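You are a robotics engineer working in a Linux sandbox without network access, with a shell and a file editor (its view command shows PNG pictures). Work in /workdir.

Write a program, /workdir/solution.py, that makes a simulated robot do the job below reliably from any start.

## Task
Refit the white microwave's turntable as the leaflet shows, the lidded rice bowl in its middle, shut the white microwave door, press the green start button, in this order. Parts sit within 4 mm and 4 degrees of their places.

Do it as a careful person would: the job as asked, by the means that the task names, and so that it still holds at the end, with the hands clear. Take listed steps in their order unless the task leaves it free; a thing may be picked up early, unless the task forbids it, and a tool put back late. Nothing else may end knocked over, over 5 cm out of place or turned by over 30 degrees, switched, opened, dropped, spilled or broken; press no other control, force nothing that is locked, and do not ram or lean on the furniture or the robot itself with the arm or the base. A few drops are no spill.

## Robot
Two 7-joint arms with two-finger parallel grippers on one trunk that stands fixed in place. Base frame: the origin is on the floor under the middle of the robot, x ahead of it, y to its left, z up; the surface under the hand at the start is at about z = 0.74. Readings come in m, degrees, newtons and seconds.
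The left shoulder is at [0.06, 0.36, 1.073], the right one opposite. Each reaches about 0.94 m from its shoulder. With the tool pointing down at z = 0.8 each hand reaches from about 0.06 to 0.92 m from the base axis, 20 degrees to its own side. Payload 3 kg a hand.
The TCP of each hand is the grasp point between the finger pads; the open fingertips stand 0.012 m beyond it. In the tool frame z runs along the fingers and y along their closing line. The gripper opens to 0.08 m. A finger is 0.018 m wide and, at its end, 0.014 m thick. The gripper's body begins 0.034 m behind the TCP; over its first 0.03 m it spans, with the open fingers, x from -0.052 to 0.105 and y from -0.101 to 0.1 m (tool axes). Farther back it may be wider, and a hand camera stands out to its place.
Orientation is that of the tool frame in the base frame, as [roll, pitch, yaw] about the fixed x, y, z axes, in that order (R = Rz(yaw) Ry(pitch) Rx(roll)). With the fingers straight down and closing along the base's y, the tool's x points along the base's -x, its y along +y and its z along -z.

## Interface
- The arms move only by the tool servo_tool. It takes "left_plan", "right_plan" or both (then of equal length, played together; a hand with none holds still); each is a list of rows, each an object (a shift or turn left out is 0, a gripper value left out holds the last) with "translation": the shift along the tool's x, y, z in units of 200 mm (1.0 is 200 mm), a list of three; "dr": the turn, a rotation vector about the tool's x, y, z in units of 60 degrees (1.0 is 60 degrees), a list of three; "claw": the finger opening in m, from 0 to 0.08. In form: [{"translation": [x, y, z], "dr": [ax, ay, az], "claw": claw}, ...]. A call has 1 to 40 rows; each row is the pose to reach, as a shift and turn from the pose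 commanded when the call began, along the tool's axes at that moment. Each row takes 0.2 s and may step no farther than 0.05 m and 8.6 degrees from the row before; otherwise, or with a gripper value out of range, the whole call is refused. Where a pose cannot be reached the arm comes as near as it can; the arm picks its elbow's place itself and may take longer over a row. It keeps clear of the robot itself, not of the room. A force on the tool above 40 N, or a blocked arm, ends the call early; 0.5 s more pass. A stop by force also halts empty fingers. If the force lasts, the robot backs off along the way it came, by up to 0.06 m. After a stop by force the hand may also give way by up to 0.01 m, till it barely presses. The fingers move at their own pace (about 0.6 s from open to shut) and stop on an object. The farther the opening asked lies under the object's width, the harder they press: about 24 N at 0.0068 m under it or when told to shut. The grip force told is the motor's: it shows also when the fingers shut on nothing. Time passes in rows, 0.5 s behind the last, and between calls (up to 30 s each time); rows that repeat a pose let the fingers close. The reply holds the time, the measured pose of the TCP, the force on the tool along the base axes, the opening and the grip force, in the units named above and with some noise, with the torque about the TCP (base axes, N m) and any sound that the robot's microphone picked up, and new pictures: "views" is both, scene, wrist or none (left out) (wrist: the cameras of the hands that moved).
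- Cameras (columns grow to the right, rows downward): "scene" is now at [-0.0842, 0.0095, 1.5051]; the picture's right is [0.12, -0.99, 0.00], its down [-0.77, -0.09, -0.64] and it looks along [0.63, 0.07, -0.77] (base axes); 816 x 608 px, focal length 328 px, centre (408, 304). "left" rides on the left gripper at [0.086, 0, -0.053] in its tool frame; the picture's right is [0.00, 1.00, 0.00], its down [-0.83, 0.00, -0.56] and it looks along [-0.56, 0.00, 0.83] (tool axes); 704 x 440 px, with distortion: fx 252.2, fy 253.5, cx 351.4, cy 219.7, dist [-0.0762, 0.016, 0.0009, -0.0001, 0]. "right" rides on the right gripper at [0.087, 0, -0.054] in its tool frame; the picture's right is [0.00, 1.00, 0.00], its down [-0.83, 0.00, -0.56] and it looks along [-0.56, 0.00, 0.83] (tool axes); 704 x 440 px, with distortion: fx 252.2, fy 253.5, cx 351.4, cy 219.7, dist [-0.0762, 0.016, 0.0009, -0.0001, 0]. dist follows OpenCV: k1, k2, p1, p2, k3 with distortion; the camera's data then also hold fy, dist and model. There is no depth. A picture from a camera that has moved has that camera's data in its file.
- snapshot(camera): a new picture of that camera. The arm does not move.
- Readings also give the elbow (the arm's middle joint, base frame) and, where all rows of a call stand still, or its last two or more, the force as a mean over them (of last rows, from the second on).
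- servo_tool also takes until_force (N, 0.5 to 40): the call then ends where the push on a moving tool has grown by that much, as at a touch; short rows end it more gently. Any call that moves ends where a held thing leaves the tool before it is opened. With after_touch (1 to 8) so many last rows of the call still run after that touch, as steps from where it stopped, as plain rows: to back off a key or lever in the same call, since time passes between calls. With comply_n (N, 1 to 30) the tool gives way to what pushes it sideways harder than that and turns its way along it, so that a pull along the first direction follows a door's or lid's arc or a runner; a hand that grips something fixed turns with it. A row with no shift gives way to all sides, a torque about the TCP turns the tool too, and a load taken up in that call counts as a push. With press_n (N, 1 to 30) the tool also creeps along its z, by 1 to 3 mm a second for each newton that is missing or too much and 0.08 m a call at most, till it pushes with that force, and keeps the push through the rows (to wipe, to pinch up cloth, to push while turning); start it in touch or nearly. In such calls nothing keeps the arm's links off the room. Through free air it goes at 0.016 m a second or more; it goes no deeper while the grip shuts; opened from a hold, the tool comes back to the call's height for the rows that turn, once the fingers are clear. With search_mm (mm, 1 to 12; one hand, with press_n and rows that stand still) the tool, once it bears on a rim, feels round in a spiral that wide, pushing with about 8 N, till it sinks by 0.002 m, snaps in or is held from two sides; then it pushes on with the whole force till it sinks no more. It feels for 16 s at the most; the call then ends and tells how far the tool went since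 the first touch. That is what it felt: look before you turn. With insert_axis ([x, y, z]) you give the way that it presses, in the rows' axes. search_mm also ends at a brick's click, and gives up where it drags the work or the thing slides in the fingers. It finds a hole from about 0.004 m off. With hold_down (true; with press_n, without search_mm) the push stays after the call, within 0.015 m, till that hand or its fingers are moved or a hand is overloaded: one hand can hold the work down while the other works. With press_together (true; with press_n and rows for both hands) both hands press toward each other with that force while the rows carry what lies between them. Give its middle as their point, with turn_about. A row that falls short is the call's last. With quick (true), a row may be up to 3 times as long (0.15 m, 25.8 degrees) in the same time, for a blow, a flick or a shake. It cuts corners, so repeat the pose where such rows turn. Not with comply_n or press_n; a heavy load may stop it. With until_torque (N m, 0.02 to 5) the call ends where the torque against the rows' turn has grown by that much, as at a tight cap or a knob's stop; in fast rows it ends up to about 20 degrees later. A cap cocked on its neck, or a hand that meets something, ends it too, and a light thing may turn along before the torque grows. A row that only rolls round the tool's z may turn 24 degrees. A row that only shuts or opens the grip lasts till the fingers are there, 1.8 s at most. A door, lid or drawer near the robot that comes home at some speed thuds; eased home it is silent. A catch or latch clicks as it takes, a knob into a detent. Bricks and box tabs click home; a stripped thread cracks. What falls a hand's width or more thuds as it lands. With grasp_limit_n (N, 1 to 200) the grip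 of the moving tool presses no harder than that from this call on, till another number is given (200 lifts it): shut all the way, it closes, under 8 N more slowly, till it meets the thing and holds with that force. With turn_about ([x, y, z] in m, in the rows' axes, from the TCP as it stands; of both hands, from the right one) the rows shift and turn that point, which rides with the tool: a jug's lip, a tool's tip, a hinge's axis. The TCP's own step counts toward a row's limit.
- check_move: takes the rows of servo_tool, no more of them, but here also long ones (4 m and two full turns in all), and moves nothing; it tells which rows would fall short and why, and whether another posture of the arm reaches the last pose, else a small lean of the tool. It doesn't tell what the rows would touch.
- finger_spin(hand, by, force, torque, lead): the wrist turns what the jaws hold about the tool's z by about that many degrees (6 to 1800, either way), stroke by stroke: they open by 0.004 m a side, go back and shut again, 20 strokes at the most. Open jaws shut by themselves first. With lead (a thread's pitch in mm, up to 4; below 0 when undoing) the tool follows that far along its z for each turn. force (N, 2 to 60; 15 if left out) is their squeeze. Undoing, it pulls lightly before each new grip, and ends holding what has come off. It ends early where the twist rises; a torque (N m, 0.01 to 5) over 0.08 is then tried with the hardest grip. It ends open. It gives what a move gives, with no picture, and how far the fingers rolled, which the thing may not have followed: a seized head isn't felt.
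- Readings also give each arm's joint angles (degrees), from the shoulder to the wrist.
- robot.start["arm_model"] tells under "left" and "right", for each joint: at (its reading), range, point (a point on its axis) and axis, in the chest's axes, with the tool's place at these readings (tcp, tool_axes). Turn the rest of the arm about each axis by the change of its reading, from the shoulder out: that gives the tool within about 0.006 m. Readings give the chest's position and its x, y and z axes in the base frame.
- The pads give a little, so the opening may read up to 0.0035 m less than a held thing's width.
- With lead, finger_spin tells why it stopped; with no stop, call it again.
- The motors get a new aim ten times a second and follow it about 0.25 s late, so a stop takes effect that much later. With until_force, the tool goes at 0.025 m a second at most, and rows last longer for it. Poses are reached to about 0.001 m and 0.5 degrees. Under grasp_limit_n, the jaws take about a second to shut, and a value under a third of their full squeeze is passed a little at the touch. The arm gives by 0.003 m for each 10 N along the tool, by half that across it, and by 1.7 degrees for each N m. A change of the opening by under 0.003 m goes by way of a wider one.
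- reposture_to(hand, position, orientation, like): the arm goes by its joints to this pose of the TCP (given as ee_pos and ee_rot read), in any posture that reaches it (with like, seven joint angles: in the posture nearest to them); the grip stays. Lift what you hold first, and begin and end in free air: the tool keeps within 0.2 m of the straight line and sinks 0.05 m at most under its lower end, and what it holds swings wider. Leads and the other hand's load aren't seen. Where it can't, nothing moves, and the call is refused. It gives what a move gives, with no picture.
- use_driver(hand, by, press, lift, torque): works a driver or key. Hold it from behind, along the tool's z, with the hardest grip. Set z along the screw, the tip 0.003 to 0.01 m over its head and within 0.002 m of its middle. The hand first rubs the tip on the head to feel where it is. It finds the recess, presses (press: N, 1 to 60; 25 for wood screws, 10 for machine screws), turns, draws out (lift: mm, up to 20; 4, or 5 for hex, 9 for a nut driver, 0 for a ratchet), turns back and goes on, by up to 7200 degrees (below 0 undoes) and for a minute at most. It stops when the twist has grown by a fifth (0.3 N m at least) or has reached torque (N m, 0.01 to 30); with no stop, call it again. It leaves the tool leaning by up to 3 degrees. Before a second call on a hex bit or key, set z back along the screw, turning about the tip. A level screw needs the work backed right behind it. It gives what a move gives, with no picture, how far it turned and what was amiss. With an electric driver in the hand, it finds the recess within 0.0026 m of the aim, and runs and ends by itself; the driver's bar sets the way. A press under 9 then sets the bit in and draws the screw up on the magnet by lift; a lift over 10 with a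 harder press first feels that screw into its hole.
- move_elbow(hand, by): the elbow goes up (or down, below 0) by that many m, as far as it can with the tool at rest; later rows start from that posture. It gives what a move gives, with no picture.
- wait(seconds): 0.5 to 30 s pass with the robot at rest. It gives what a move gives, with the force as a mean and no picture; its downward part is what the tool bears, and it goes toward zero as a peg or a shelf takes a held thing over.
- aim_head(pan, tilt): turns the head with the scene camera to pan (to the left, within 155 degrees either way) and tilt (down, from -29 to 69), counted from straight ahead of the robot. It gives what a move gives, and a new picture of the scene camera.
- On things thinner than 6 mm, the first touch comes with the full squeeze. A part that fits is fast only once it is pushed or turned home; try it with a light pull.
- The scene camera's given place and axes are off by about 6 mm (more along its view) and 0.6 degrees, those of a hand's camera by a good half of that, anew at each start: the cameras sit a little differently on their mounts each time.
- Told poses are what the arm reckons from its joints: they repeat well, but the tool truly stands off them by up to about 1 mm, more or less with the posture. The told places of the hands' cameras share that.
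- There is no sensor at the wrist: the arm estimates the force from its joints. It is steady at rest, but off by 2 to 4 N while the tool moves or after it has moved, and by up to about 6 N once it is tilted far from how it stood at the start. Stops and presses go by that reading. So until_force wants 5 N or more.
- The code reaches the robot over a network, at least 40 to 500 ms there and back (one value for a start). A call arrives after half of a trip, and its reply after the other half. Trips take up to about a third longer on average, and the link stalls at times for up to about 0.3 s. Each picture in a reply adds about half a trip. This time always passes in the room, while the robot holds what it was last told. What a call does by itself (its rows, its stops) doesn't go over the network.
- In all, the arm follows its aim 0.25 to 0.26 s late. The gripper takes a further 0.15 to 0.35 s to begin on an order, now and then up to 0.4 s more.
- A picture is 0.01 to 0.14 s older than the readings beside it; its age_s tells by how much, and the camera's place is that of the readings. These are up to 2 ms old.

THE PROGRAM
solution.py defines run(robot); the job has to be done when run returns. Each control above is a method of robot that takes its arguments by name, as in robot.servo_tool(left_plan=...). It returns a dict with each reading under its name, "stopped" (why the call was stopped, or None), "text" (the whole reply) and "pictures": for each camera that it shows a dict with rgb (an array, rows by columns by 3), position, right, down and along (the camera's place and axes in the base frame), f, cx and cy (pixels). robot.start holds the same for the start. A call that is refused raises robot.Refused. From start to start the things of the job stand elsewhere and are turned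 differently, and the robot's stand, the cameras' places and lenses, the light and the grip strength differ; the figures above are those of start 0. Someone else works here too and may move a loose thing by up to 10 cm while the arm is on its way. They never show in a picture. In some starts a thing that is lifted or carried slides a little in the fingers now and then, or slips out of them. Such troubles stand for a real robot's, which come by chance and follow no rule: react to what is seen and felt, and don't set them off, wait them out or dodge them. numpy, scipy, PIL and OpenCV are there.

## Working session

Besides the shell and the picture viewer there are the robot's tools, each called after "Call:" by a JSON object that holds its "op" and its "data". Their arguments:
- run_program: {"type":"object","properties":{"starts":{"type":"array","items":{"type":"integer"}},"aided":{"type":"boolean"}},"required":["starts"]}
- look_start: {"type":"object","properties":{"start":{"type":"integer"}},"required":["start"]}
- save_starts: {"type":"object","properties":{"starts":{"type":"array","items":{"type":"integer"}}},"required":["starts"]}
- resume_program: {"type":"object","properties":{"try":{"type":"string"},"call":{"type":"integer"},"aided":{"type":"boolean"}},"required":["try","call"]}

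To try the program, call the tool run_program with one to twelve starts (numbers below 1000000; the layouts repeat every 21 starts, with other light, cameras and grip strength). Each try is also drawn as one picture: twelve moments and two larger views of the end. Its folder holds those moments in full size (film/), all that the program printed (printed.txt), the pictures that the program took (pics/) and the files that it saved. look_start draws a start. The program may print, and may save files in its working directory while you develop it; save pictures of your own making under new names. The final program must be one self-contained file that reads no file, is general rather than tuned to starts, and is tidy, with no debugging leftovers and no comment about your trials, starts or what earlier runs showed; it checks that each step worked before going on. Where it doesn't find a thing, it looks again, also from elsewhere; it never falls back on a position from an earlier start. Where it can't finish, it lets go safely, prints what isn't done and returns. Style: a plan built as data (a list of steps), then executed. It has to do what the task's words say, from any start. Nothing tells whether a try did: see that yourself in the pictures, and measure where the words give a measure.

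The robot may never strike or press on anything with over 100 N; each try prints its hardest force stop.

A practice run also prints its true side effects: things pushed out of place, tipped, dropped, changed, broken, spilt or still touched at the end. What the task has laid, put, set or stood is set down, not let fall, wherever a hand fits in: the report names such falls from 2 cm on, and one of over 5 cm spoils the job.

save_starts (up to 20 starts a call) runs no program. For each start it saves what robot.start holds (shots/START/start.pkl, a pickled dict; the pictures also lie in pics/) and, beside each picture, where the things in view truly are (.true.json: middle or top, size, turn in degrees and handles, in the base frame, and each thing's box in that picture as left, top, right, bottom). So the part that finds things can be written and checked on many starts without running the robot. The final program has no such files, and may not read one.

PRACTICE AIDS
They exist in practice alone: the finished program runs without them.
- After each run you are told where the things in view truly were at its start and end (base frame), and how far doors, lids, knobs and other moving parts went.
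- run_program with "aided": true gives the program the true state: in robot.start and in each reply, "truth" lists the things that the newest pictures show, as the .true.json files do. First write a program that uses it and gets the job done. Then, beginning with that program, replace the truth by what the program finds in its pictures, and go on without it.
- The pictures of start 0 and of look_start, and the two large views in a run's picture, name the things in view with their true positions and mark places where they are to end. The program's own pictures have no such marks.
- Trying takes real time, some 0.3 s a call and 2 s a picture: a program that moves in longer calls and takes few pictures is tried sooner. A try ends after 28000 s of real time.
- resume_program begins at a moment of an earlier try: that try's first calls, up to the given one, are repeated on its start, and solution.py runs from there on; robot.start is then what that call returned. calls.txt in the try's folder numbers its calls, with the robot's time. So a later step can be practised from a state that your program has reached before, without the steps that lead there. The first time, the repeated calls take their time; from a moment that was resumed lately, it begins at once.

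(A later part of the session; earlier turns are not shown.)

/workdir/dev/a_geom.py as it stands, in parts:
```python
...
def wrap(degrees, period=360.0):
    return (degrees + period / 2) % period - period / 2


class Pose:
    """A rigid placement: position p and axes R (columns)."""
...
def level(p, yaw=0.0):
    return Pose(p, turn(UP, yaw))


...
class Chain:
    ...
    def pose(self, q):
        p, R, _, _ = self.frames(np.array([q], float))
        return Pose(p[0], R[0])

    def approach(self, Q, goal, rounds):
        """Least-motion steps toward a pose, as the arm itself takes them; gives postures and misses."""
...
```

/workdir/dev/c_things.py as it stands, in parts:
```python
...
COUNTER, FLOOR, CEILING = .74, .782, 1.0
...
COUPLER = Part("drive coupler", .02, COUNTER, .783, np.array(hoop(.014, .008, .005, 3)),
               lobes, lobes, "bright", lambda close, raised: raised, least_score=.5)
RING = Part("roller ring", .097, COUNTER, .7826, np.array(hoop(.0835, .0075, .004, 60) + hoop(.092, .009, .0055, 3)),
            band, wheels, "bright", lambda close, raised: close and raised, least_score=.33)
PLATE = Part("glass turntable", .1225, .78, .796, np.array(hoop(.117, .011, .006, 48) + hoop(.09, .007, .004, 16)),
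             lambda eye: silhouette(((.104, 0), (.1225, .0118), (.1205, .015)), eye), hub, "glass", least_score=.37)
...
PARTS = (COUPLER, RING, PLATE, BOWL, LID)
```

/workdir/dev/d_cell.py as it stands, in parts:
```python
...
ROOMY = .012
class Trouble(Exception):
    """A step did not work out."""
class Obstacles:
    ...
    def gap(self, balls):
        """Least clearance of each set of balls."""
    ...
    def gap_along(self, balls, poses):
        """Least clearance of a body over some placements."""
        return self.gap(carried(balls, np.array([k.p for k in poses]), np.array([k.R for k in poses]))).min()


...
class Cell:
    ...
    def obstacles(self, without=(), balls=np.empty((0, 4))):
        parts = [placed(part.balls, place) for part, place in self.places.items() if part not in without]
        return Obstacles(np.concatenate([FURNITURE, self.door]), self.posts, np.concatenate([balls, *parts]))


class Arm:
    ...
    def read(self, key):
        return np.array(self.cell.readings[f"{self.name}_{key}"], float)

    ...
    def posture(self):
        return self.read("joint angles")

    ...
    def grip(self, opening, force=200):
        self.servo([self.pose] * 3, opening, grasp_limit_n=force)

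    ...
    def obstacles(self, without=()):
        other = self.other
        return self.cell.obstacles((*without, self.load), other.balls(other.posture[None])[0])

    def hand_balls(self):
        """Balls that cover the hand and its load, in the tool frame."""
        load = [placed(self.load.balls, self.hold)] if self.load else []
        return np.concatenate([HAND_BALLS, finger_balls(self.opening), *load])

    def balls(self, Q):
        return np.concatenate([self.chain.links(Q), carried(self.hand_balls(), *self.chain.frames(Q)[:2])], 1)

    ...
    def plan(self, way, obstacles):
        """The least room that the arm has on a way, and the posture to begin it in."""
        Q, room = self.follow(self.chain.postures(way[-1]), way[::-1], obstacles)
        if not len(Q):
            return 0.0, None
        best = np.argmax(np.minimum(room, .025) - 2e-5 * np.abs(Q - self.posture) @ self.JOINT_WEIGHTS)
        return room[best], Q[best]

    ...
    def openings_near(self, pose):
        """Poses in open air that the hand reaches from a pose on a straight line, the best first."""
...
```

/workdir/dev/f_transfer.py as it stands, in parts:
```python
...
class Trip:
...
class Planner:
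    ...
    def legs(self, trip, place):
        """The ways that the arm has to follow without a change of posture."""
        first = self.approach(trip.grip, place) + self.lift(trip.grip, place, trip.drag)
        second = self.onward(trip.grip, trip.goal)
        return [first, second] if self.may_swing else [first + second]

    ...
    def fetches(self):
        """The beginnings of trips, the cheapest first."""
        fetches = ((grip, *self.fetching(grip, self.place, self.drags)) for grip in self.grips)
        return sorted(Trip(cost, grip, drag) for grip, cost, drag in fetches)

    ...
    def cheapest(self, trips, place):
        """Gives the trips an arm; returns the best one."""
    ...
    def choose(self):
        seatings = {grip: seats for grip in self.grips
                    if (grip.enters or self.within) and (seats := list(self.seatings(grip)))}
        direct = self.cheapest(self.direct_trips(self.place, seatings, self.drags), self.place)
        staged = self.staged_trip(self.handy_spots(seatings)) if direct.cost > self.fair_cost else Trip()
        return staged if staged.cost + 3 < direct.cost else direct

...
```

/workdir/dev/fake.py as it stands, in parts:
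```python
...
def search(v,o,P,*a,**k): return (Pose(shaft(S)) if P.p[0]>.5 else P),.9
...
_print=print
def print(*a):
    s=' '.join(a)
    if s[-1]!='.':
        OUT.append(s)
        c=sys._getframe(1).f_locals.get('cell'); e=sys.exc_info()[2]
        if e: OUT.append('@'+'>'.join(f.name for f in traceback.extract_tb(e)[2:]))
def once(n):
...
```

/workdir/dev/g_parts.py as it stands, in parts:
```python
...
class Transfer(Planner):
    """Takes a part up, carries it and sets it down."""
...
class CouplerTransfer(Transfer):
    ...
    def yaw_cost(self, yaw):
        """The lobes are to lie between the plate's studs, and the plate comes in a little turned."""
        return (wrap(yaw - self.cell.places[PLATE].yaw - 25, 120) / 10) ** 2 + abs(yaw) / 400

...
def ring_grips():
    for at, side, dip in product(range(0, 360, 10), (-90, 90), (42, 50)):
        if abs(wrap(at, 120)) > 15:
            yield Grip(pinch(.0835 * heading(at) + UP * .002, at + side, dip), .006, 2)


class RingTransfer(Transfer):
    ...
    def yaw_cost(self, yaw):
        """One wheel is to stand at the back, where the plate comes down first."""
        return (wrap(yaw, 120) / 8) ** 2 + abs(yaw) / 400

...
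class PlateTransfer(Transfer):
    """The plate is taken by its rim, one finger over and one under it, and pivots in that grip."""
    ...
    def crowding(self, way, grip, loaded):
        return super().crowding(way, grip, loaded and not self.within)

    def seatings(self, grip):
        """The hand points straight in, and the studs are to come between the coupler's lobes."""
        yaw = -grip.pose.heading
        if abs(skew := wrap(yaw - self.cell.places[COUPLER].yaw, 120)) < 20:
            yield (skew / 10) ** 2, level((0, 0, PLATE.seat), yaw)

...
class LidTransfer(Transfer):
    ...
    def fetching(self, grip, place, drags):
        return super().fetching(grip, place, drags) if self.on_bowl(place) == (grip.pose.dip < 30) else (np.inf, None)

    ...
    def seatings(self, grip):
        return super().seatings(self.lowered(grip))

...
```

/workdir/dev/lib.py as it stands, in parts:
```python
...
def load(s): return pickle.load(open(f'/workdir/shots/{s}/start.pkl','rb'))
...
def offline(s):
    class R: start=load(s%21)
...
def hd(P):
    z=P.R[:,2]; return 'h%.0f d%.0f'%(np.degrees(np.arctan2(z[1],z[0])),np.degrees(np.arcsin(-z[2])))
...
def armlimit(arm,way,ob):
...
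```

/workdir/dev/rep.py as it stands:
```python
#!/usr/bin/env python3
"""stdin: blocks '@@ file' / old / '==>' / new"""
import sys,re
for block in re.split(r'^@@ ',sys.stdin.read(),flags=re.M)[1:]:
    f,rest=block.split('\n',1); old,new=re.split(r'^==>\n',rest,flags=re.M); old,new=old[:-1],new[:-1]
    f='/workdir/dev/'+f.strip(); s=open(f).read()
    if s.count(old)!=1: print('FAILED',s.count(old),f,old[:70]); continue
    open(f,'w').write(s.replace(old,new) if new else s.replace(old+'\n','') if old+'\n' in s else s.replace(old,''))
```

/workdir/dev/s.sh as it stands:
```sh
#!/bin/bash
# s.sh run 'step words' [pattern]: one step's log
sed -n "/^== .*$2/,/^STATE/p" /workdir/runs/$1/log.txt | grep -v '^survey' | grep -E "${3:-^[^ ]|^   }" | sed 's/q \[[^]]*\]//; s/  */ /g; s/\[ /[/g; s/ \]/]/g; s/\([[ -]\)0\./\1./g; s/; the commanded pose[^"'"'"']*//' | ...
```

View /workdir/runs/048_start56/film.png

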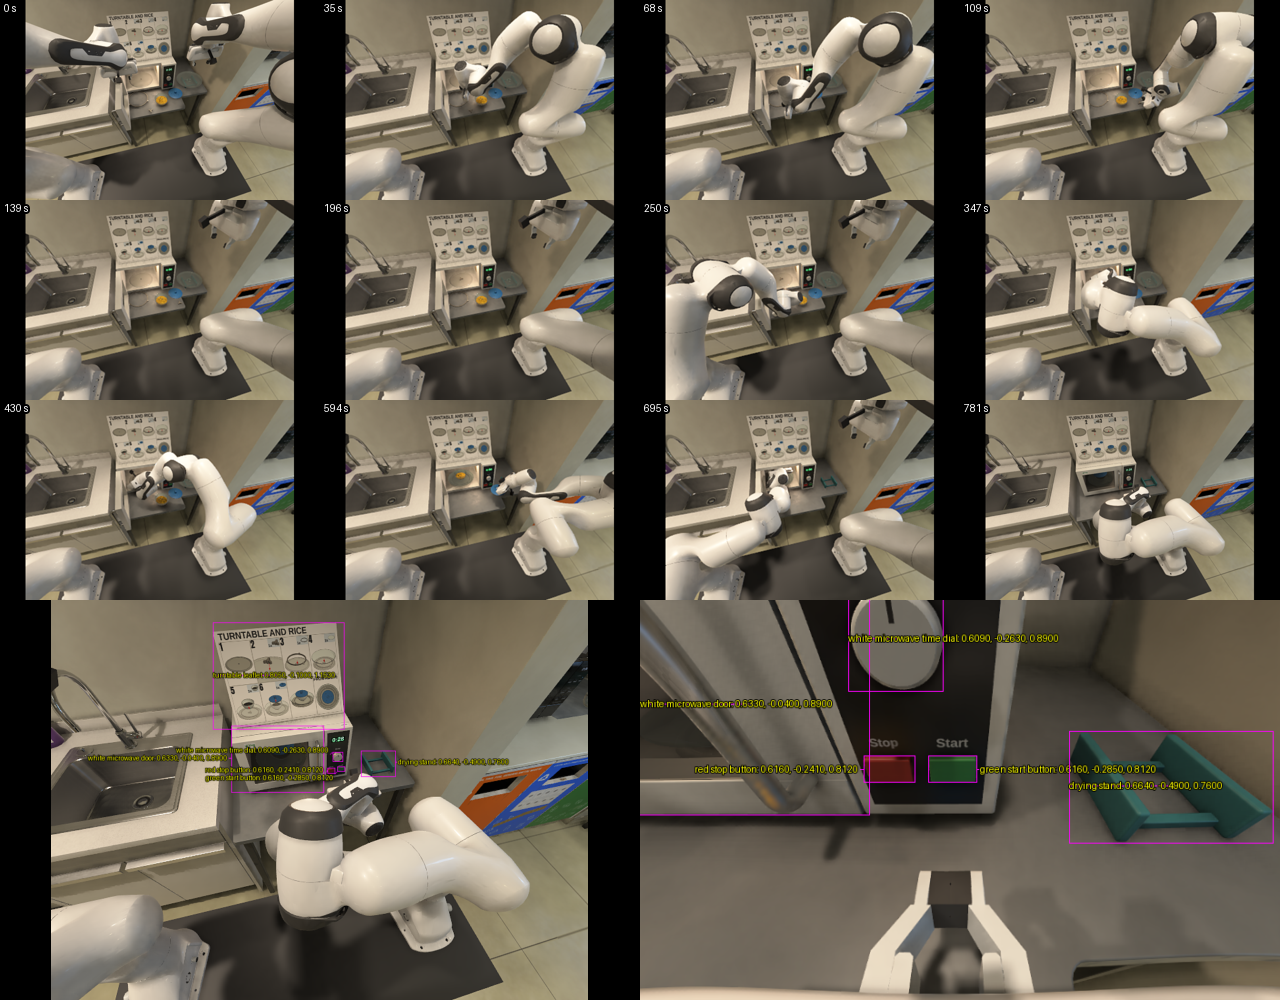

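```bash
cd /workdir/dev && cat > fs.py <<'E'
import sys,re,collections
n=0
for f in sys.argv[1:]:
  for l in open(f):
    n+=1
    if not re.search(': |links|CRASH',l): continue
    h,*_=l.split('s ',1); items=[i.strip() for i in l[len(h)+2:].split(' | ')]; o=[]; ev=''
    for i in items:
        if i.startswith('('): ev=i; continue
        i=re.sub(r'^(put|lay|set|stand|centre|see|shut|press|find)[^:]*: ','',i); i=re.sub(r'Not done: (\S+ \S+ \S+).*',r'NOT DONE \1',i)
        i=i.replace('there is no free way to fetch the','nofetch').replace('found no free way','noroute').replace('the ','')
        if i.startswith('@'): i=i[:40] if 'route' in i else ''
        if ev: o.append(ev); ev=''
        if i: o.append(i)
    c=collections.Counter(o); print(h,' '.join(k+('x%d'%v if v>1 else '') for k,v in c.items()))
print(n,'runs')
E
python3 fs.py /tmp/f1.txt /tmp/f2.txt; W=130 ./s.sh 048_start27 coupler
```

```text
4 L4 231 links -4mm in find_microwave
5 L5 94 links -8mm in find_microwave
6 L6 198 links -13mm in find_microwave (ring to [-0.278  0.032]) right arm noroute @run>go>travel>route
8 L8 128 links -8mm in find_microwave
9 L9 94 links -3mm in find_microwave
11 L11 96 links -20mm in find_microwave
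12 L12 79 right arm noroute @run>fetch>go>travel>route
14 L14 51 links -18mm in find_microwave
15 L15 46 nofetch glass turntablex6 NOT DONE set glass
16 L16 57 links -13mm in find_microwave
17 L17 55 links -5mm in find_microwave
24 L3 47 (ring off) right arm noroute @run>fetch>go>travel>route
25 L4 46 links -4mm in find_microwave (ring off) right arm noroute @run>fetch>go>travel>route
26 L5 29 links -8mm in find_microwave
27 L6 54 links -13mm in find_microwave
29 L8 115 links -8mm in find_microwave (ring off) right arm noroutex3 @run>fetch>go>travel>routex6 left arm noroutex3
30 L9 37 links -3mm in find_microwave
64 L1 298 (ring off) nofetch roller ringx12 NOT DONE lay roller
67 L4 136 links -4mm in find_microwave
68 L5 47 links -8mm in find_microwave
69 L6 126 links -13mm in find_microwave
71 L8 136 links -8mm in find_microwave
72 L9 73 links -3mm in find_microwave
74 L11 87 links -20mm in find_microwave (ring off) right arm noroute @run>fetch>go>travel>route nofetch glass turntablex6 NOT DONE set glass
75 L12 56 (ring off) right arm noroute @run>fetch>go>travel>route
76 L13 63 (ring to [-0.31   0.027]) right arm noroute @run>fetch>go>travel>route
77 L14 88 links -18mm in find_microwave (ring off) right arm noroute @run>fetch>go>travel>route
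79 L16 75 links -13mm in find_microwave
80 L17 50 links -5mm in find_microwave
88 L4 29 links -4mm in find_microwave
89 L5 19 links -8mm in find_microwave
90 L6 32 links -13mm in find_microwave
92 L8 43 links -8mm in find_microwave
93 L9 49 links -3mm in find_microwave
94 L10 48 right arm noroute @run>fetch>go>travel>route
95 L11 42 links -20mm in find_microwave
66 runs
== put the drive coupler on the shaft
trip right h-29 d64 w .0337 drag [. .] to [-.34 -.04 .74] -20 cost 10.6 6s
trip right h-29 d64 w .0337 drag [. .] to [-.34 -.28 .74] -20 cost 10.6 5s
confirm [-.0019 -.0031 .] .76 ERR [.7 -1.3 -.1] 0 true [-.16 -.006 .74] yaw -28 tilt 0
confirm [-.0002 -.001 .] .7 ERR [1.3 -1.1 -.1] 1 true [-.16 -.006 .74] yaw -28 tilt 0
load [.0059 -.0108 -.0037] tilt 8.6 .66 ERR [8.1 -11.4 -3.9] 2 true [-.16 -.006 .803] yaw -28 tilt 0
load [.0065 .0019 -.0003] tilt 7.7 .7 ERR [15. -8.9 -4.4] 6 true [-.347 -.03 .807] yaw -22 tilt 0
trip left h-24 d40 w .0337 drag [. .] to [. . .783] 20 cost 7.2 0s
confirm [-.0031 .0005 .] .77 ERR [-1.2 1.5 -.1] -0 true [-.354 -.031 .74] yaw -26 tilt 0
confirm [.0002 -. .] .69 ERR [-1.1 1.5 -.1] -0 true [-.354 -.031 .74] yaw -26 tilt 0
load [.0011 .0007 -.0002] tilt 1.1 .55 ERR [-1.2 1.1 -.5] 0 true [-.353 -.029 .803] yaw -27 tilt 2
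load [-.0004 .0012 -.0003] tilt 1.0 .81 ERR [-1.2 1.4 .4] 0 true [-.197 -. .802] yaw 21 tilt 4
put the drive coupler on the shaft: the left arm did not get through: stopped in row 4 (left hand): the held thing left the tool
trip left h70 d40 w .0337 drag [. .] to [. . .783] -100 cost 9.2 9s
confirm [-.0045 .0003 .] .57 ERR [-7.6 6.3 -.1] -60 true [-.359 .042 .74] yaw 129 tilt 180
confirm [-.0002 .0006 .] .42 ERR [-7.8 6.9 -.1] -59 true [-.359 .042 .74] yaw 129 tilt 180
load [-.0009 .0017 -.0015] tilt 1.7 .79 ERR [-7. 6.8 -1.6] 60 true [-.361 .043 .803] yaw 127 tilt 180
load [-.0008 -.0005 -.0001] tilt 2.9 .82 ERR [-1.1 8.5 -2.2] -60 true [-.197 -.01 .805] yaw 80 tilt 179
load [-.0002 -.0001 .0015] tilt 2.6 .52 ERR [-.4 9.4 -.4] 59 true [-.038 -.009 .803] yaw 80 tilt 180
goal [-.003 .0006 .783]
height .007787757653160532 False
inspect drive coupler [-.0129 -.001 .783] 20 .53 ERR [-7.3 15.3 -4.1] -58 true [-.006 -.016 .787] yaw 78 tilt 152
inspect drive coupler [-.0174 -.0007 .7892] 20 .55 ERR [-12. 15.4 2.1] -58 true [-.006 -.016 .787] yaw 78 tilt 152
trip right h-8 d37 w .03 drag [. .] to [. . .783] 30 cost 3.3 6s
confirm [.0125 .0014 .] .42 ERR [.5 16.8 2.1] -53 true [-.006 -.016 .787] yaw 78 tilt 152
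confirm [.0032 .0004 .] .48 ERR [3.8 17.3 2.1] -50 true [-.006 -.016 .787] yaw 78 tilt 152
put the drive coupler on the shaft: the fingers missed the drive coupler
inspect drive coupler [-.0276 .0037 .7816] -17 .59 ERR [-3.3 10.2 -3.5] 55 true [-.023 -.006 .785] yaw 48 tilt 160
trip right h-19 d47 w .0337 drag [. .] to [. . .783] 20 cost 10.5 13s
trip right h-19 d47 w .0337 drag [. .] to [. . .783] 20 cost 10.5 20s
confirm [.0077 .0041 .] .35 ERR [4.3 14.4 -3.5] -56 true [-.023 -.006 .785] yaw 48 tilt 160
confirm [.0039 -.0014 .] .34 ERR [8.2 13.1 -3.5] -53 true [-.023 -.006 .785] yaw 48 tilt 160
put the drive coupler on the shaft: the hand met something on its way to the drive coupler
inspect drive coupler [-.0238 .007 .7806] -16 .53 ERR [-2.7 10.1 -4.5] 58 true [-.021 -.003 .785] yaw 46 tilt 158
trip right h-15 d45 w .0337 drag [. .] to [. . .783] 20 cost 10.0 13s
confirm [.0073 -.0041 .] .46 ERR [4.6 6. -4.5] -57 true [-.021 -.003 .785] yaw 46 tilt 158
confirm [.0001 -.0002 .] .38 ERR [4.7 5.8 -4.5] -58 true [-.021 -.003 .785] yaw 46 tilt 158
put the drive coupler on the shaft: the right arm did not get through: stopped in row 5 (right hand): the arm was blocked (hand on
inspect drive coupler [-.0261 .0083 .781] -15 .6 ERR [-2.7 9.7 -4.2] 58 true [-.023 -.001 .785] yaw 47 tilt 160
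trip right h-17 d45 w .0337 drag [. .] to [. . .783] 20 cost 14.9 15s
trip right h-17 d45 w .0337 drag [. .] to [. . .783] 20 cost 14.9 19s
confirm [.0065 -.0044 .] .45 ERR [3.8 5.4 -4.2] -59 true [-.023 -.001 .785] yaw 47 tilt 160
confirm [-.0003 .0002 .] .42 ERR [3.5 5.6 -4.2] -58 true [-.023 -.001 .785] yaw 47 tilt 160
put the drive coupler on the shaft: the right arm did not get through: stopped in row 3 (right hand): the arm was blocked
inspect drive coupler [-.0268 .0088 .7812] -12 .56 ERR [-2.6 10.8 -4.] 60 true [-.023 -.002 .785] yaw 48 tilt 161
trip right h-9 d48 w .0337 drag [. .] to [. . .783] 20 cost 12.9 14s
trip left h-9 d47 w .0337 drag [. .] to [. . .783] 20 cost 10.1 24s
confirm [.0075 -.0039 .] .4 ERR [4.9 6.9 -4.] -57 true [-.023 -.002 .785] yaw 48 tilt 161
confirm [-.0007 -.0001 .] .43 ERR [4.2 6.9 -4.] -57 true [-.023 -.002 .785] yaw 48 tilt 161
put the drive coupler on the shaft: the right arm did not get through: stopped in row 3 (right hand): the arm was blocked (hand on
inspect drive coupler [-.0283 .0077 .7828] -10 .56 ERR [-5.6 9.5 -2.4] -58 true [-.022 -.002 .785] yaw 48 tilt 160
trip left h-5 d44 w .0337 drag [. .] to [. . .783] 20 cost 10.1 20s
trip left h-5 d44 w .0337 drag [. .] to [. . .783] 20 cost 7.7 6s
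confirm [.0074 -.0009 .] .47 ERR [1.9 8.6 -2.4] -56 true [-.022 -.002 .785] yaw 48 tilt 160
confirm [-.0001 -.0004 .] .45 ERR [1.8 8.2 -2.4] -57 true [-.022 -.002 .785] yaw 48 tilt 160
load [.0003 . .003] tilt 14.6 .61 ERR [2.2 6.3 -1.] -58 true [-.022 -.001 .803] yaw 48 tilt 159
put the drive coupler on the shaft: the left arm did not get through: stopped in row 5 (left hand): the arm was blocked
inspect drive coupler [-.0256 .0133 .7796] -18 .61 ERR [-2. 10.3 -5.5] 59 true [-.023 .003 .785] yaw 43 tilt 161
trip right h-6 d47 w .0337 drag [. .] to [. . .783] 10 cost 20.8 16s
trip left h-6 d44 w .0337 drag [. .] to [. . .783] 10 cost 18.2 26s
confirm [.0069 -.005 .] .46 ERR [4.9 5.4 -5.5] -58 true [-.023 .003 .785] yaw 43 tilt 161
confirm [-.0011 -. .] .45 ERR [3.8 5.4 -5.5] -58 true [-.023 .003 .785] yaw 43 tilt 161
put the drive coupler on the shaft: the right arm did not get through: stopped in row 3 (right hand): the arm was blocked (hand on
NOT DONE put the drive coupler on the shaft
```

```bash
cd /workdir/dev && pkill -f fake.py; cat > fdbg.py <<'E'
"""fdbg.py n : stops at first trouble and pickles the cell"""
import sys; n=int(sys.argv[1]); pat=sys.argv[2]; __name__='x'
exec(open('/workdir/dev/fake.py').read())
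_route=Arm.route
def dump(c,**k):
    pickle.dump(dict(S=S,places={p.name:(P.p,P.R) for p,P in c.places.items()},readings={a:b for a,b in c.readings.items() if a!='pictures'},**k),open('/tmp/st%d.pkl'%n,'wb'))
    _print(n,OUT[-2:],{p.name[-4:]:(P.p.round(3).tolist(),round(P.yaw)) for p,P in c.places.items()},{a:b for a,b in k.items() if a!='hold'}); sys.exit()
def route(a,goal,stride):
    try: return _route(a,goal,stride)
    except Trouble:
        if pat=='route': dump(a.cell,arm=a.name,q=a.posture.round(),goal=goal.round(2),load=a.load and a.load.name,hold=a.load and (a.hold.p,a.hold.R))
        raise
Arm.route=route
_run=Transfer.run
def trun(t,trip):
    if trip.arm is None and pat=='fetch': dump(t.cell)
    _run(t,trip)
Transfer.run=trun
once(n)
E
cat >> lib.py <<'E'
def dumped(n):
    d=pickle.load(open('/tmp/st%d.pkl'%n,'rb')); c=offline(d['S']); c.readings.update(d['readings']); by={p.name:p for p in PARTS}
    c.places={by[k]:Pose(*P) for k,P in d['places'].items()}
    if d.get('load'): a=getattr(c,d['arm']); a.load=by[d['load']]; a.hold=Pose(*d['hold'])
    return c,d
E
export OMP_NUM_THREADS=1 OPENBLAS_NUM_THREADS=1; (for a in "15 fetch" "74 fetch" "24 route" "94 route"; do python3 fdbg.py $a; done & for a in "64 fetch" "12 route" "29 route" "6 route" "76 route"; do python3 fdbg.py $a; done; wait) | sed 's/array//g; s/  */ /g; s/0\./\./g'
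```

```text
15 [] {'able': ([-.036, -.441, .78], 14), 'bowl': ([-.274, -.138, .74], 0), 'lid': ([-.179, -.298, .74], 0), 'pler': ([.0, .0, .783], 52), 'ring': ([.0, .0, .783], 3)} {}
64 ['(ring to [-.316 .036])', '(ring off)'] {'able': ([-.093, -.451, .78], -3), 'bowl': ([-.289, -.134, .74], 0), 'lid': ([-.187, -.272, .74], 0), 'pler': ([.0, .0, .783], 21), 'ring': ([.004, -.003, .783], 2)} {}
12 [] {'able': ([-.139, -.469, .78], -3), 'bowl': ([-.28, -.139, .74], 0), 'lid': ([-.232, -.289, .74], 0), 'pler': ([.0, .0, .783], 7), 'ring': ([.0, .0, .783], -25)} {'arm': 'right', 'q': ([ 36., 31., 19., 123., -118., 63., -31.]), 'goal': ([ 51.63, 53.02, -3.03, 98.9 , 27.7 , -2.77, -194.13]), 'load': None}
74 ['lay the roller ring in its track: the right arm found no free way', '@trun>run>fetch>go>travel>route>route'] {'able': ([-.107, -.437, .78], 6), 'lid': ([-.229, -.275, .74], 0), 'bowl': ([-.34, -.24, .74], 0), 'pler': ([.0, .0, .783], 56), 'ring': ([.0, .0, .783], -9)} {}
24 ['(pler to [-.186 -.139])', '(ring off)'] {'able': ([-.111, -.461, .78], -7), 'lid': ([-.192, -.275, .74], 0), 'bowl': ([-.34, -.28, .74], 0), 'pler': ([.0, .0, .783], 14), 'ring': ([.002, -.005, .783], -7)} {'arm': 'right', 'q': ([ 93., 59., -58., 105., -97., 15., -18.]), 'goal': ([ 31.8 , 6.6 , 6.74, 83.58, -8.22, -11.62, -181.35]), 'load': None}
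29 ['(pler off)', '(ring off)'] {'able': ([-.131, -.46, .78], -4), 'lid': ([-.223, -.28, .74], 0), 'bowl': ([-.34, -.28, .74], 0), 'pler': ([.0, .0, .783], 19), 'ring': ([.005, -.001, .783], -13)} {'arm': 'right', 'q': ([ 22., 32., 25., 124., -127., 61., -31.]), 'goal': ([ 41.52, 52.82, -5.03, 99.84, -3.61, -2.57, -172.38]), 'load': None}
94 [] {'able': ([-.152, -.471, .78], -10), 'lid': ([-.223, -.282, .74], 0), 'pler': ([.0, .0, .783], 9), 'bowl': ([-.34, -.28, .74], 0), 'ring': ([.0, .0, .783], -22)} {'arm': 'right', 'q': ([109., 75., -71., 11., -55., 4., -43.]), 'goal': ([ 51.65, 61.39, -8.89, 82.33, 9.16, -1.73, -176.92]), 'load': None}
6 ['links -13mm in find_microwave', '(ring to [-.278 .032])'] {'able': ([-.109, -.433, .78], 8), 'bowl': ([-.289, -.134, .74], 0), 'lid': ([-.236, -.276, .74], 0), 'pler': ([.0, .0, .783], 24)} {'arm': 'right', 'q': ([ -41., 77., 74., 137., -141., 4., -11.]), 'goal': ([121.09, 48.41, -66.24, 133.09, 146.92, 25.17, 77.58]), 'load': 'roller ring'}
76 ['(ring to [-.31 .027])'] {'able': ([-.118, -.47, .78], -6), 'bowl': ([-.289, -.134, .74], 0), 'lid': ([-.203, -.287, .74], 0), 'pler': ([.0, .0, .783], 13), 'ring': ([.0, .0, .783], -22)} {'arm': 'right', 'q': ([115., 9., -78., 128., -33., -17., -53.]), 'goal': ([ 36.8 , 52.1 , 2.63, 101.28, 4.72, -21.44, -185.63]), 'load': None}
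```

```bash
cd /workdir/dev && cat > t45.py <<'E'
from lib import *
for s in map(int,sys.argv[1:]):
    c=offline(s); c.places[RING]=level((0,0,.783)); c.places[COUPLER]=level((0,0,.783))
    t=PlateTransfer(c); o=[]
    for g in t.grips:
        h=(t.place*g.pose).heading
        if -60<h<20:
            f,d=t.fetching(g,t.place,t.drags)
            if f<np.inf:
                T=t.cheapest([Trip(f,g,d,level((0,0,PLATE.seat),-g.pose.heading))],t.place); o.append('%.0f:%.0f'%(h,T.cost))
    print(s,t.place.p[:2].round(3),' '.join(o),flush=True)
E
export OMP_NUM_THREADS=1 OPENBLAS_NUM_THREADS=1; (python3 t45.py 0 1 2 3 4 5 6 7 8 9 10 & python3 t45.py 11 12 13 14 15 16 17 18 19 20; wait) | sort -n
```

```text
0 [-0.088 -0.436] -27:3 -23:3 -19:3 -15:3 -11:3 -7:3 -3:6 1:inf 5:inf 9:inf 13:inf
1 [-0.093 -0.451] -35:3 -31:3 -27:3 -23:3 -19:3 -15:3 -11:3 -7:4 -3:8 1:inf 5:inf 9:inf
2 [-0.108 -0.435] -26:3 -22:3 -18:3 -14:3 -10:4 -6:9 -2:inf 2:inf 6:inf 10:inf 14:inf
3 [-0.111 -0.461] -39:3 -35:3 -31:3 -27:3 -23:3 -19:3 -15:3 -11:5 -7:inf -3:inf 1:inf 5:inf
4 [-0.123 -0.455] -35:3 -31:3 -27:3 -23:3 -19:2 -15:2 -11:3 -7:9 -3:inf 1:inf 5:inf 9:inf
5 [-0.144 -0.457] -40:3 -36:3 -32:2 -28:1 -24:1 -20:1 -16:3 -12:inf -8:inf -4:inf -0:inf 4:inf 8:inf
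6 [-0.109 -0.433] -24:3 -20:4 -16:8 -12:inf -8:inf -4:inf 0:inf 4:inf 8:inf 12:inf 16:inf
7 [-0.121 -0.441] -32:3 -28:3 -24:3 -20:3 -16:3 -12:7 -8:inf -4:inf 0:inf 4:inf 8:inf 12:inf
8 [-0.131 -0.46 ] -36:3 -32:3 -28:3 -24:2 -20:2 -16:4 -12:inf -8:inf -4:inf 0:inf 4:inf 8:inf
9 [-0.133 -0.436] -32:3 -28:3 -24:2 -20:1 -16:2 -12:5 -8:inf -4:inf 0:inf 4:inf 8:inf 12:inf 16:inf
10 [-0.152 -0.471] -22:3 -18:2 -14:1 -10:2 -6:4 -2:inf 2:inf
11 [-0.107 -0.437] -26:3 -22:6 -18:inf -14:inf -10:inf -6:inf -2:inf 2:inf 6:inf 10:inf 14:inf
12 [-0.139 -0.469] -31:6 -27:3 -23:3 -19:3 -15:4 -11:8
13 [-0.118 -0.47 ] -26:5 -22:4 -18:5 -14:9 -10:inf -6:inf -2:inf 2:inf
14 [-0.115 -0.452] -30:3 -26:4 -22:8 -18:inf -14:inf -10:inf -6:inf -2:inf 2:inf 6:inf 10:inf
15 [-0.036 -0.441] -18:3 -14:3 -10:4 -6:10 -2:inf 2:inf 6:inf 10:inf 14:inf
16 [-0.109 -0.454] -37:3 -33:3 -29:3 -25:3 -21:4 -17:9 -13:inf -9:inf -5:inf -1:inf 3:inf 7:inf
17 [-0.082 -0.47 ] -28:6 -24:5 -20:7 -16:inf -12:inf -8:inf -4:inf 0:inf 4:inf
18 [-0.063 -0.437] -25:3 -21:3 -17:3 -13:3 -9:5 -5:inf -1:inf 3:inf 7:inf 11:inf 15:inf
19 [-0.102 -0.448] -33:3 -29:3 -25:3 -21:3 -17:3 -13:3 -9:6 -5:inf -1:inf 3:inf 7:inf 11:inf
20 [-0.104 -0.461] -32:3 -28:3 -24:3 -20:3 -16:4 -12:5 -8:9 -4:inf 0:inf 4:inf 8:inf
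```

```bash
cd /workdir/dev && cat > t46.py <<'E'
from lib import *
for n in (12,24,29,94,76,6):
    c,d=dumped(n); a=getattr(c,d['arm']); ob=a.obstacles(); o=[]
    for q in (d['q'],d['goal']):
        P=a.chain.pose(q); B=a.balls(q[None])[0]; g=ob.gap(B[:,None]); o.append('%s %s gap %.0f at %s'%(P.p.round(3),hd(P),g.min()*1e3,B[g.argmin()].round(2)))
    print(n,*o,sep=' | ')
E
python3 t46.py | sed 's/  */ /g; s/0\./\./g'
```

```text
12 | [-.171 -.038 .864] h1 d20 gap 50 at [-.23 -.07 .85 .01] | [-.071 .052 .823] h35 d42 gap 18 at [-.15 .11 .86 .01]
24 | [-.175 -.038 .858] h0 d21 gap 50 at [-.73 -.27 1.2 .07] | [-.076 .037 .823] h43 d42 gap 21 at [-.19 -.06 .96 .05]
29 | [-.173 -.035 .859] h1 d21 gap 55 at [-.21 -.13 .89 .01] | [-.068 .049 .823] h37 d42 gap 22 at [-.19 -.04 .96 .05]
94 | [-.172 -.038 .862] h0 d20 gap 53 at [-.21 -.13 .89 .01] | [-.074 .048 .823] h38 d42 gap 24 at [-.15 .1 .86 .01]
76 | [-.169 -.038 .862] h0 d20 gap 42 at [-.74 -.1 1.01 .06] | [-.074 .048 .823] h38 d42 gap 24 at [-.15 .1 .86 .01]
6 | [-.346 .039 .869] h54 d42 gap 5 at [-.43 -.53 1.08 .06] | [-.331 .022 .87 ] h40 d42 gap 34 at [-.82 -.09 1.22 .06]
```

```bash
cd /workdir/dev && cat > t46.py <<'E'
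from lib import *
for n in map(int,sys.argv[1:]):
    c,d=dumped(n); t=RingTransfer(c); T=t.choose()
    if not T.arm:
        se={g:list(t.seatings(g)) for g in t.grips}
        for f in t.fetches()[:6]: print(n,hd(t.place*f.grip.pose),round(f.cost,1),[(round(a,1),round(b.yaw)) for a,b in se[f.grip]][:9],[armlimit(a,t.approach(f.grip,t.place),t.around)[:3:2] for a in c.arms] if f.cost<99 else '')
        continue
    a=T.arm; way=t.legs(T,t.place)[0]; ob=a.obstacles([RING]); o=[]
    for P in (*a.openings_near(way[0]),way[0]):
        r,q=a.plan([P,*way],ob); o.append('%s g%.0f r%.0f'%(((P.p-way[0].p)*100).round().astype(int),a.obstacles().gap_along(a.hand_balls(),[P])*1e3,r*1e3))
    print(n,a.name,hd(way[0]),hd(way[-1]),'%.1f'%T.cost,*o,sep=' | ')
E
export OMP_NUM_THREADS=1; (python3 t46.py 12 24 29 & python3 t46.py 94 76 64; wait) | sed 's/np.float..//g; s/array//g; s/  */ /g; s/0\./\./g' | cut -c1-330
```

```text
12 | right | h35 d42 | h50 d42 | 9.2 | [-12 -4 0] g41 r0 | [-20 -4 2] g54 r0 | [-24 -4 5] g54 r0 | [-12 -4 5] g32 r4 | [-28 -4 14] g54 r0 | [0 0 0] g18 r13
24 | right | h43 d42 | h40 d42 | 5.4 | [-12 0 0] g40 r11 | [-16 0 2] g40 r9 | [-16 -4 5] g68 r7 | [-20 -4 2] g80 r0 | [-24 0 0] g40 r0 | [0 0 0] g21 r29
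29 | right | h37 d42 | h40 d42 | 5.5 | [-12 -4 2] g43 r7 | [-20 -4 0] g60 r7 | [-24 -4 2] g60 r6 | [-28 -4 5] g60 r7 | [-8 -4 2] g27 r5 | [0 0 0] g22 r16
94 | right | h38 d42 | h50 d42 | 8.3 | [-12 -4 0] g42 r10 | [-20 -4 0] g63 r4 | [-24 -4 0] g63 r2 | [-28 -4 2] g63 r3 | [0 0 0] g24 r18 | [0 0 0] g24 r18
76 | right | h38 d42 | h50 d42 | 8.5 | [-12 -4 0] g42 r11 | [-20 -4 5] g63 r11 | [-24 -4 9] g63 r11 | [-8 -4 0] g30 r11 | [-8 -4 2] g28 r11 | [0 0 0] g24 r16
64 h-68 d42 inf [((11.3), 100), ((2.6), 110), ((3.1), 120)] 
64 h-68 d50 inf [] 
64 h112 d42 inf [((15.2), -150), ((11.4), -140)] 
64 h112 d50 inf [] 
64 h-58 d42 inf [((19.1), 90), ((7.2), 100), ((4.7), 110)] 
64 h-58 d50 inf [] 
```

```bash
cd /workdir/dev && python3 rep.py <<'E'
@@ g_parts.py
    for at, side, dip in product(range(0, 360, 10), (-90, 90), (42, 50)):
        if abs(wrap(at, 120)) > 15:
==>
    for at, side, dip in product(range(5, 360, 10), (-90, 90), (42, 50)):
        if abs(wrap(at, 120)) > 12:
@@ g_parts.py
    part, grips, press, leeway, fair_cost = RING, list(ring_grips()), .0009, .004, 16
==>
    part, grips, fair_cost = RING, list(ring_grips()), 16
    tolerance, press, leeway = .005, .0009, .004
@@ g_parts.py
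        if trip.arm is None:
            raise Trouble(f"there is no free way to fetch the {self.part.name}")
        self.arm, self.grip = trip.arm, trip.grip
        self.cell.corrections += self.within
==>
        self.cell.corrections += self.within
        if trip.arm is None:
            raise Trouble(f"there is no free way to fetch the {self.part.name}")
        self.arm, self.grip = trip.arm, trip.grip
@@ g_parts.py
 and self.yaw_cost(self.place.yaw) < 9
==>

@@ g_parts.py
        return (wrap(yaw - self.cell.places[PLATE].yaw - 25, 120) / 10) ** 2 + abs(yaw) / 400
==>
        return abs(wrap(yaw - self.cell.places[PLATE].yaw - 21, 120) / 10) ** 3 + abs(yaw) / 400
@@ g_parts.py
        if abs(skew := wrap(yaw - self.cell.places[COUPLER].yaw, 120)) < 20:
            yield (skew / 10) ** 2, level((0, 0, PLATE.seat), yaw)
==>
        yield (wrap(yaw - self.cell.places[COUPLER].yaw, 120) / 10) ** 2, level((0, 0, PLATE.seat), yaw)
@@ d_cell.py
        for pose in (*self.openings_near(way[0]), way[0]):
            if room < ROOMY and
==>
        for pose, wanted in (*product(self.openings_near(way[0]), [ROOMY]), (way[0], .003)):
            if room < wanted and
E
grep -n -A2 "def done" g_parts.py | head -4
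cat > t47.py <<'E'
from lib import *
K={'c':CouplerTransfer,'r':RingTransfer}[sys.argv[1]]; p=K.part
c=offline(1); c.places={p:c.places[p],PLATE:c.places[PLATE]}; t=K(c)
ys=[.21,.19,.135,.125,.11,.095,.08,.06,.03,-.05,-.12,-.15,-.2] if p is COUPLER else [.135,.12,.105,.09,.07,.04,0,-.06,-.12]
print('x\\y',ys)
for x in (-.135,-.15,-.17,-.19,-.22,-.25,-.3,-.35):
    o=''
    for y in ys:
        for yaw in (0,40,80):
            P=level((x,y,COUNTER),yaw)
            o+='o' if any((P*g.pose).R[0,2]>-.3 and t.crowding(t.approach(g,P),g,False)<4 for g in t.grips) else '.'
        o+=' '
    print(x,o,flush=True)
E
export OMP_NUM_THREADS=1; (python3 t47.py c > /tmp/c.txt & python3 t47.py r; wait; cat /tmp/c.txt)
```

```text
32:    def done(self):
33-        return self.cell.seated(self.part, self.tolerance)
34-    def back_out(self):
--
x\y [0.135, 0.12, 0.105, 0.09, 0.07, 0.04, 0, -0.06, -0.12]
-0.135 ... ... ... ooo ooo ooo ooo ooo ooo 
-0.15 ... ... ooo ooo ooo ooo ooo ooo ooo 
-0.17 ... ooo ooo ooo ooo ooo ooo ooo ooo 
-0.19 ... ooo ooo ooo ooo ooo ooo ooo ooo 
-0.22 ... ooo ooo ooo ooo ooo ooo ooo ooo 
-0.25 oo. ooo ooo ooo ooo ooo ooo ooo ooo 
-0.3 ooo ooo ooo ooo ooo ooo ooo ooo ooo 
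-0.35 ooo ooo ooo ooo ooo ooo ooo ooo ooo 
x\y [0.21, 0.19, 0.135, 0.125, 0.11, 0.095, 0.08, 0.06, 0.03, -0.05, -0.12, -0.15, -0.2]
-0.135 ... ... ... ... ... ... ... ... ..o ooo .o. ... ... 
-0.15 ... ... ... ... ... ... o.. ooo ooo ooo ooo .o. ... 
-0.17 ... ... ... ... o.. o.. ooo ooo ooo ooo ooo ooo ... 
-0.19 ... ... ... ... ooo ooo ooo ooo ooo ooo ooo ooo .oo 
-0.22 ... ... ... ... ooo ooo ooo ooo ooo ooo ooo ooo ooo 
-0.25 ... ... ... .oo ooo ooo ooo ooo ooo ooo ooo ooo ooo 
-0.3 ... ... ... .oo ooo ooo ooo ooo ooo ooo ooo ooo ooo 
-0.35 ... ... ... .oo ooo ooo ooo ooo ooo ooo ooo ooo ooo 
```

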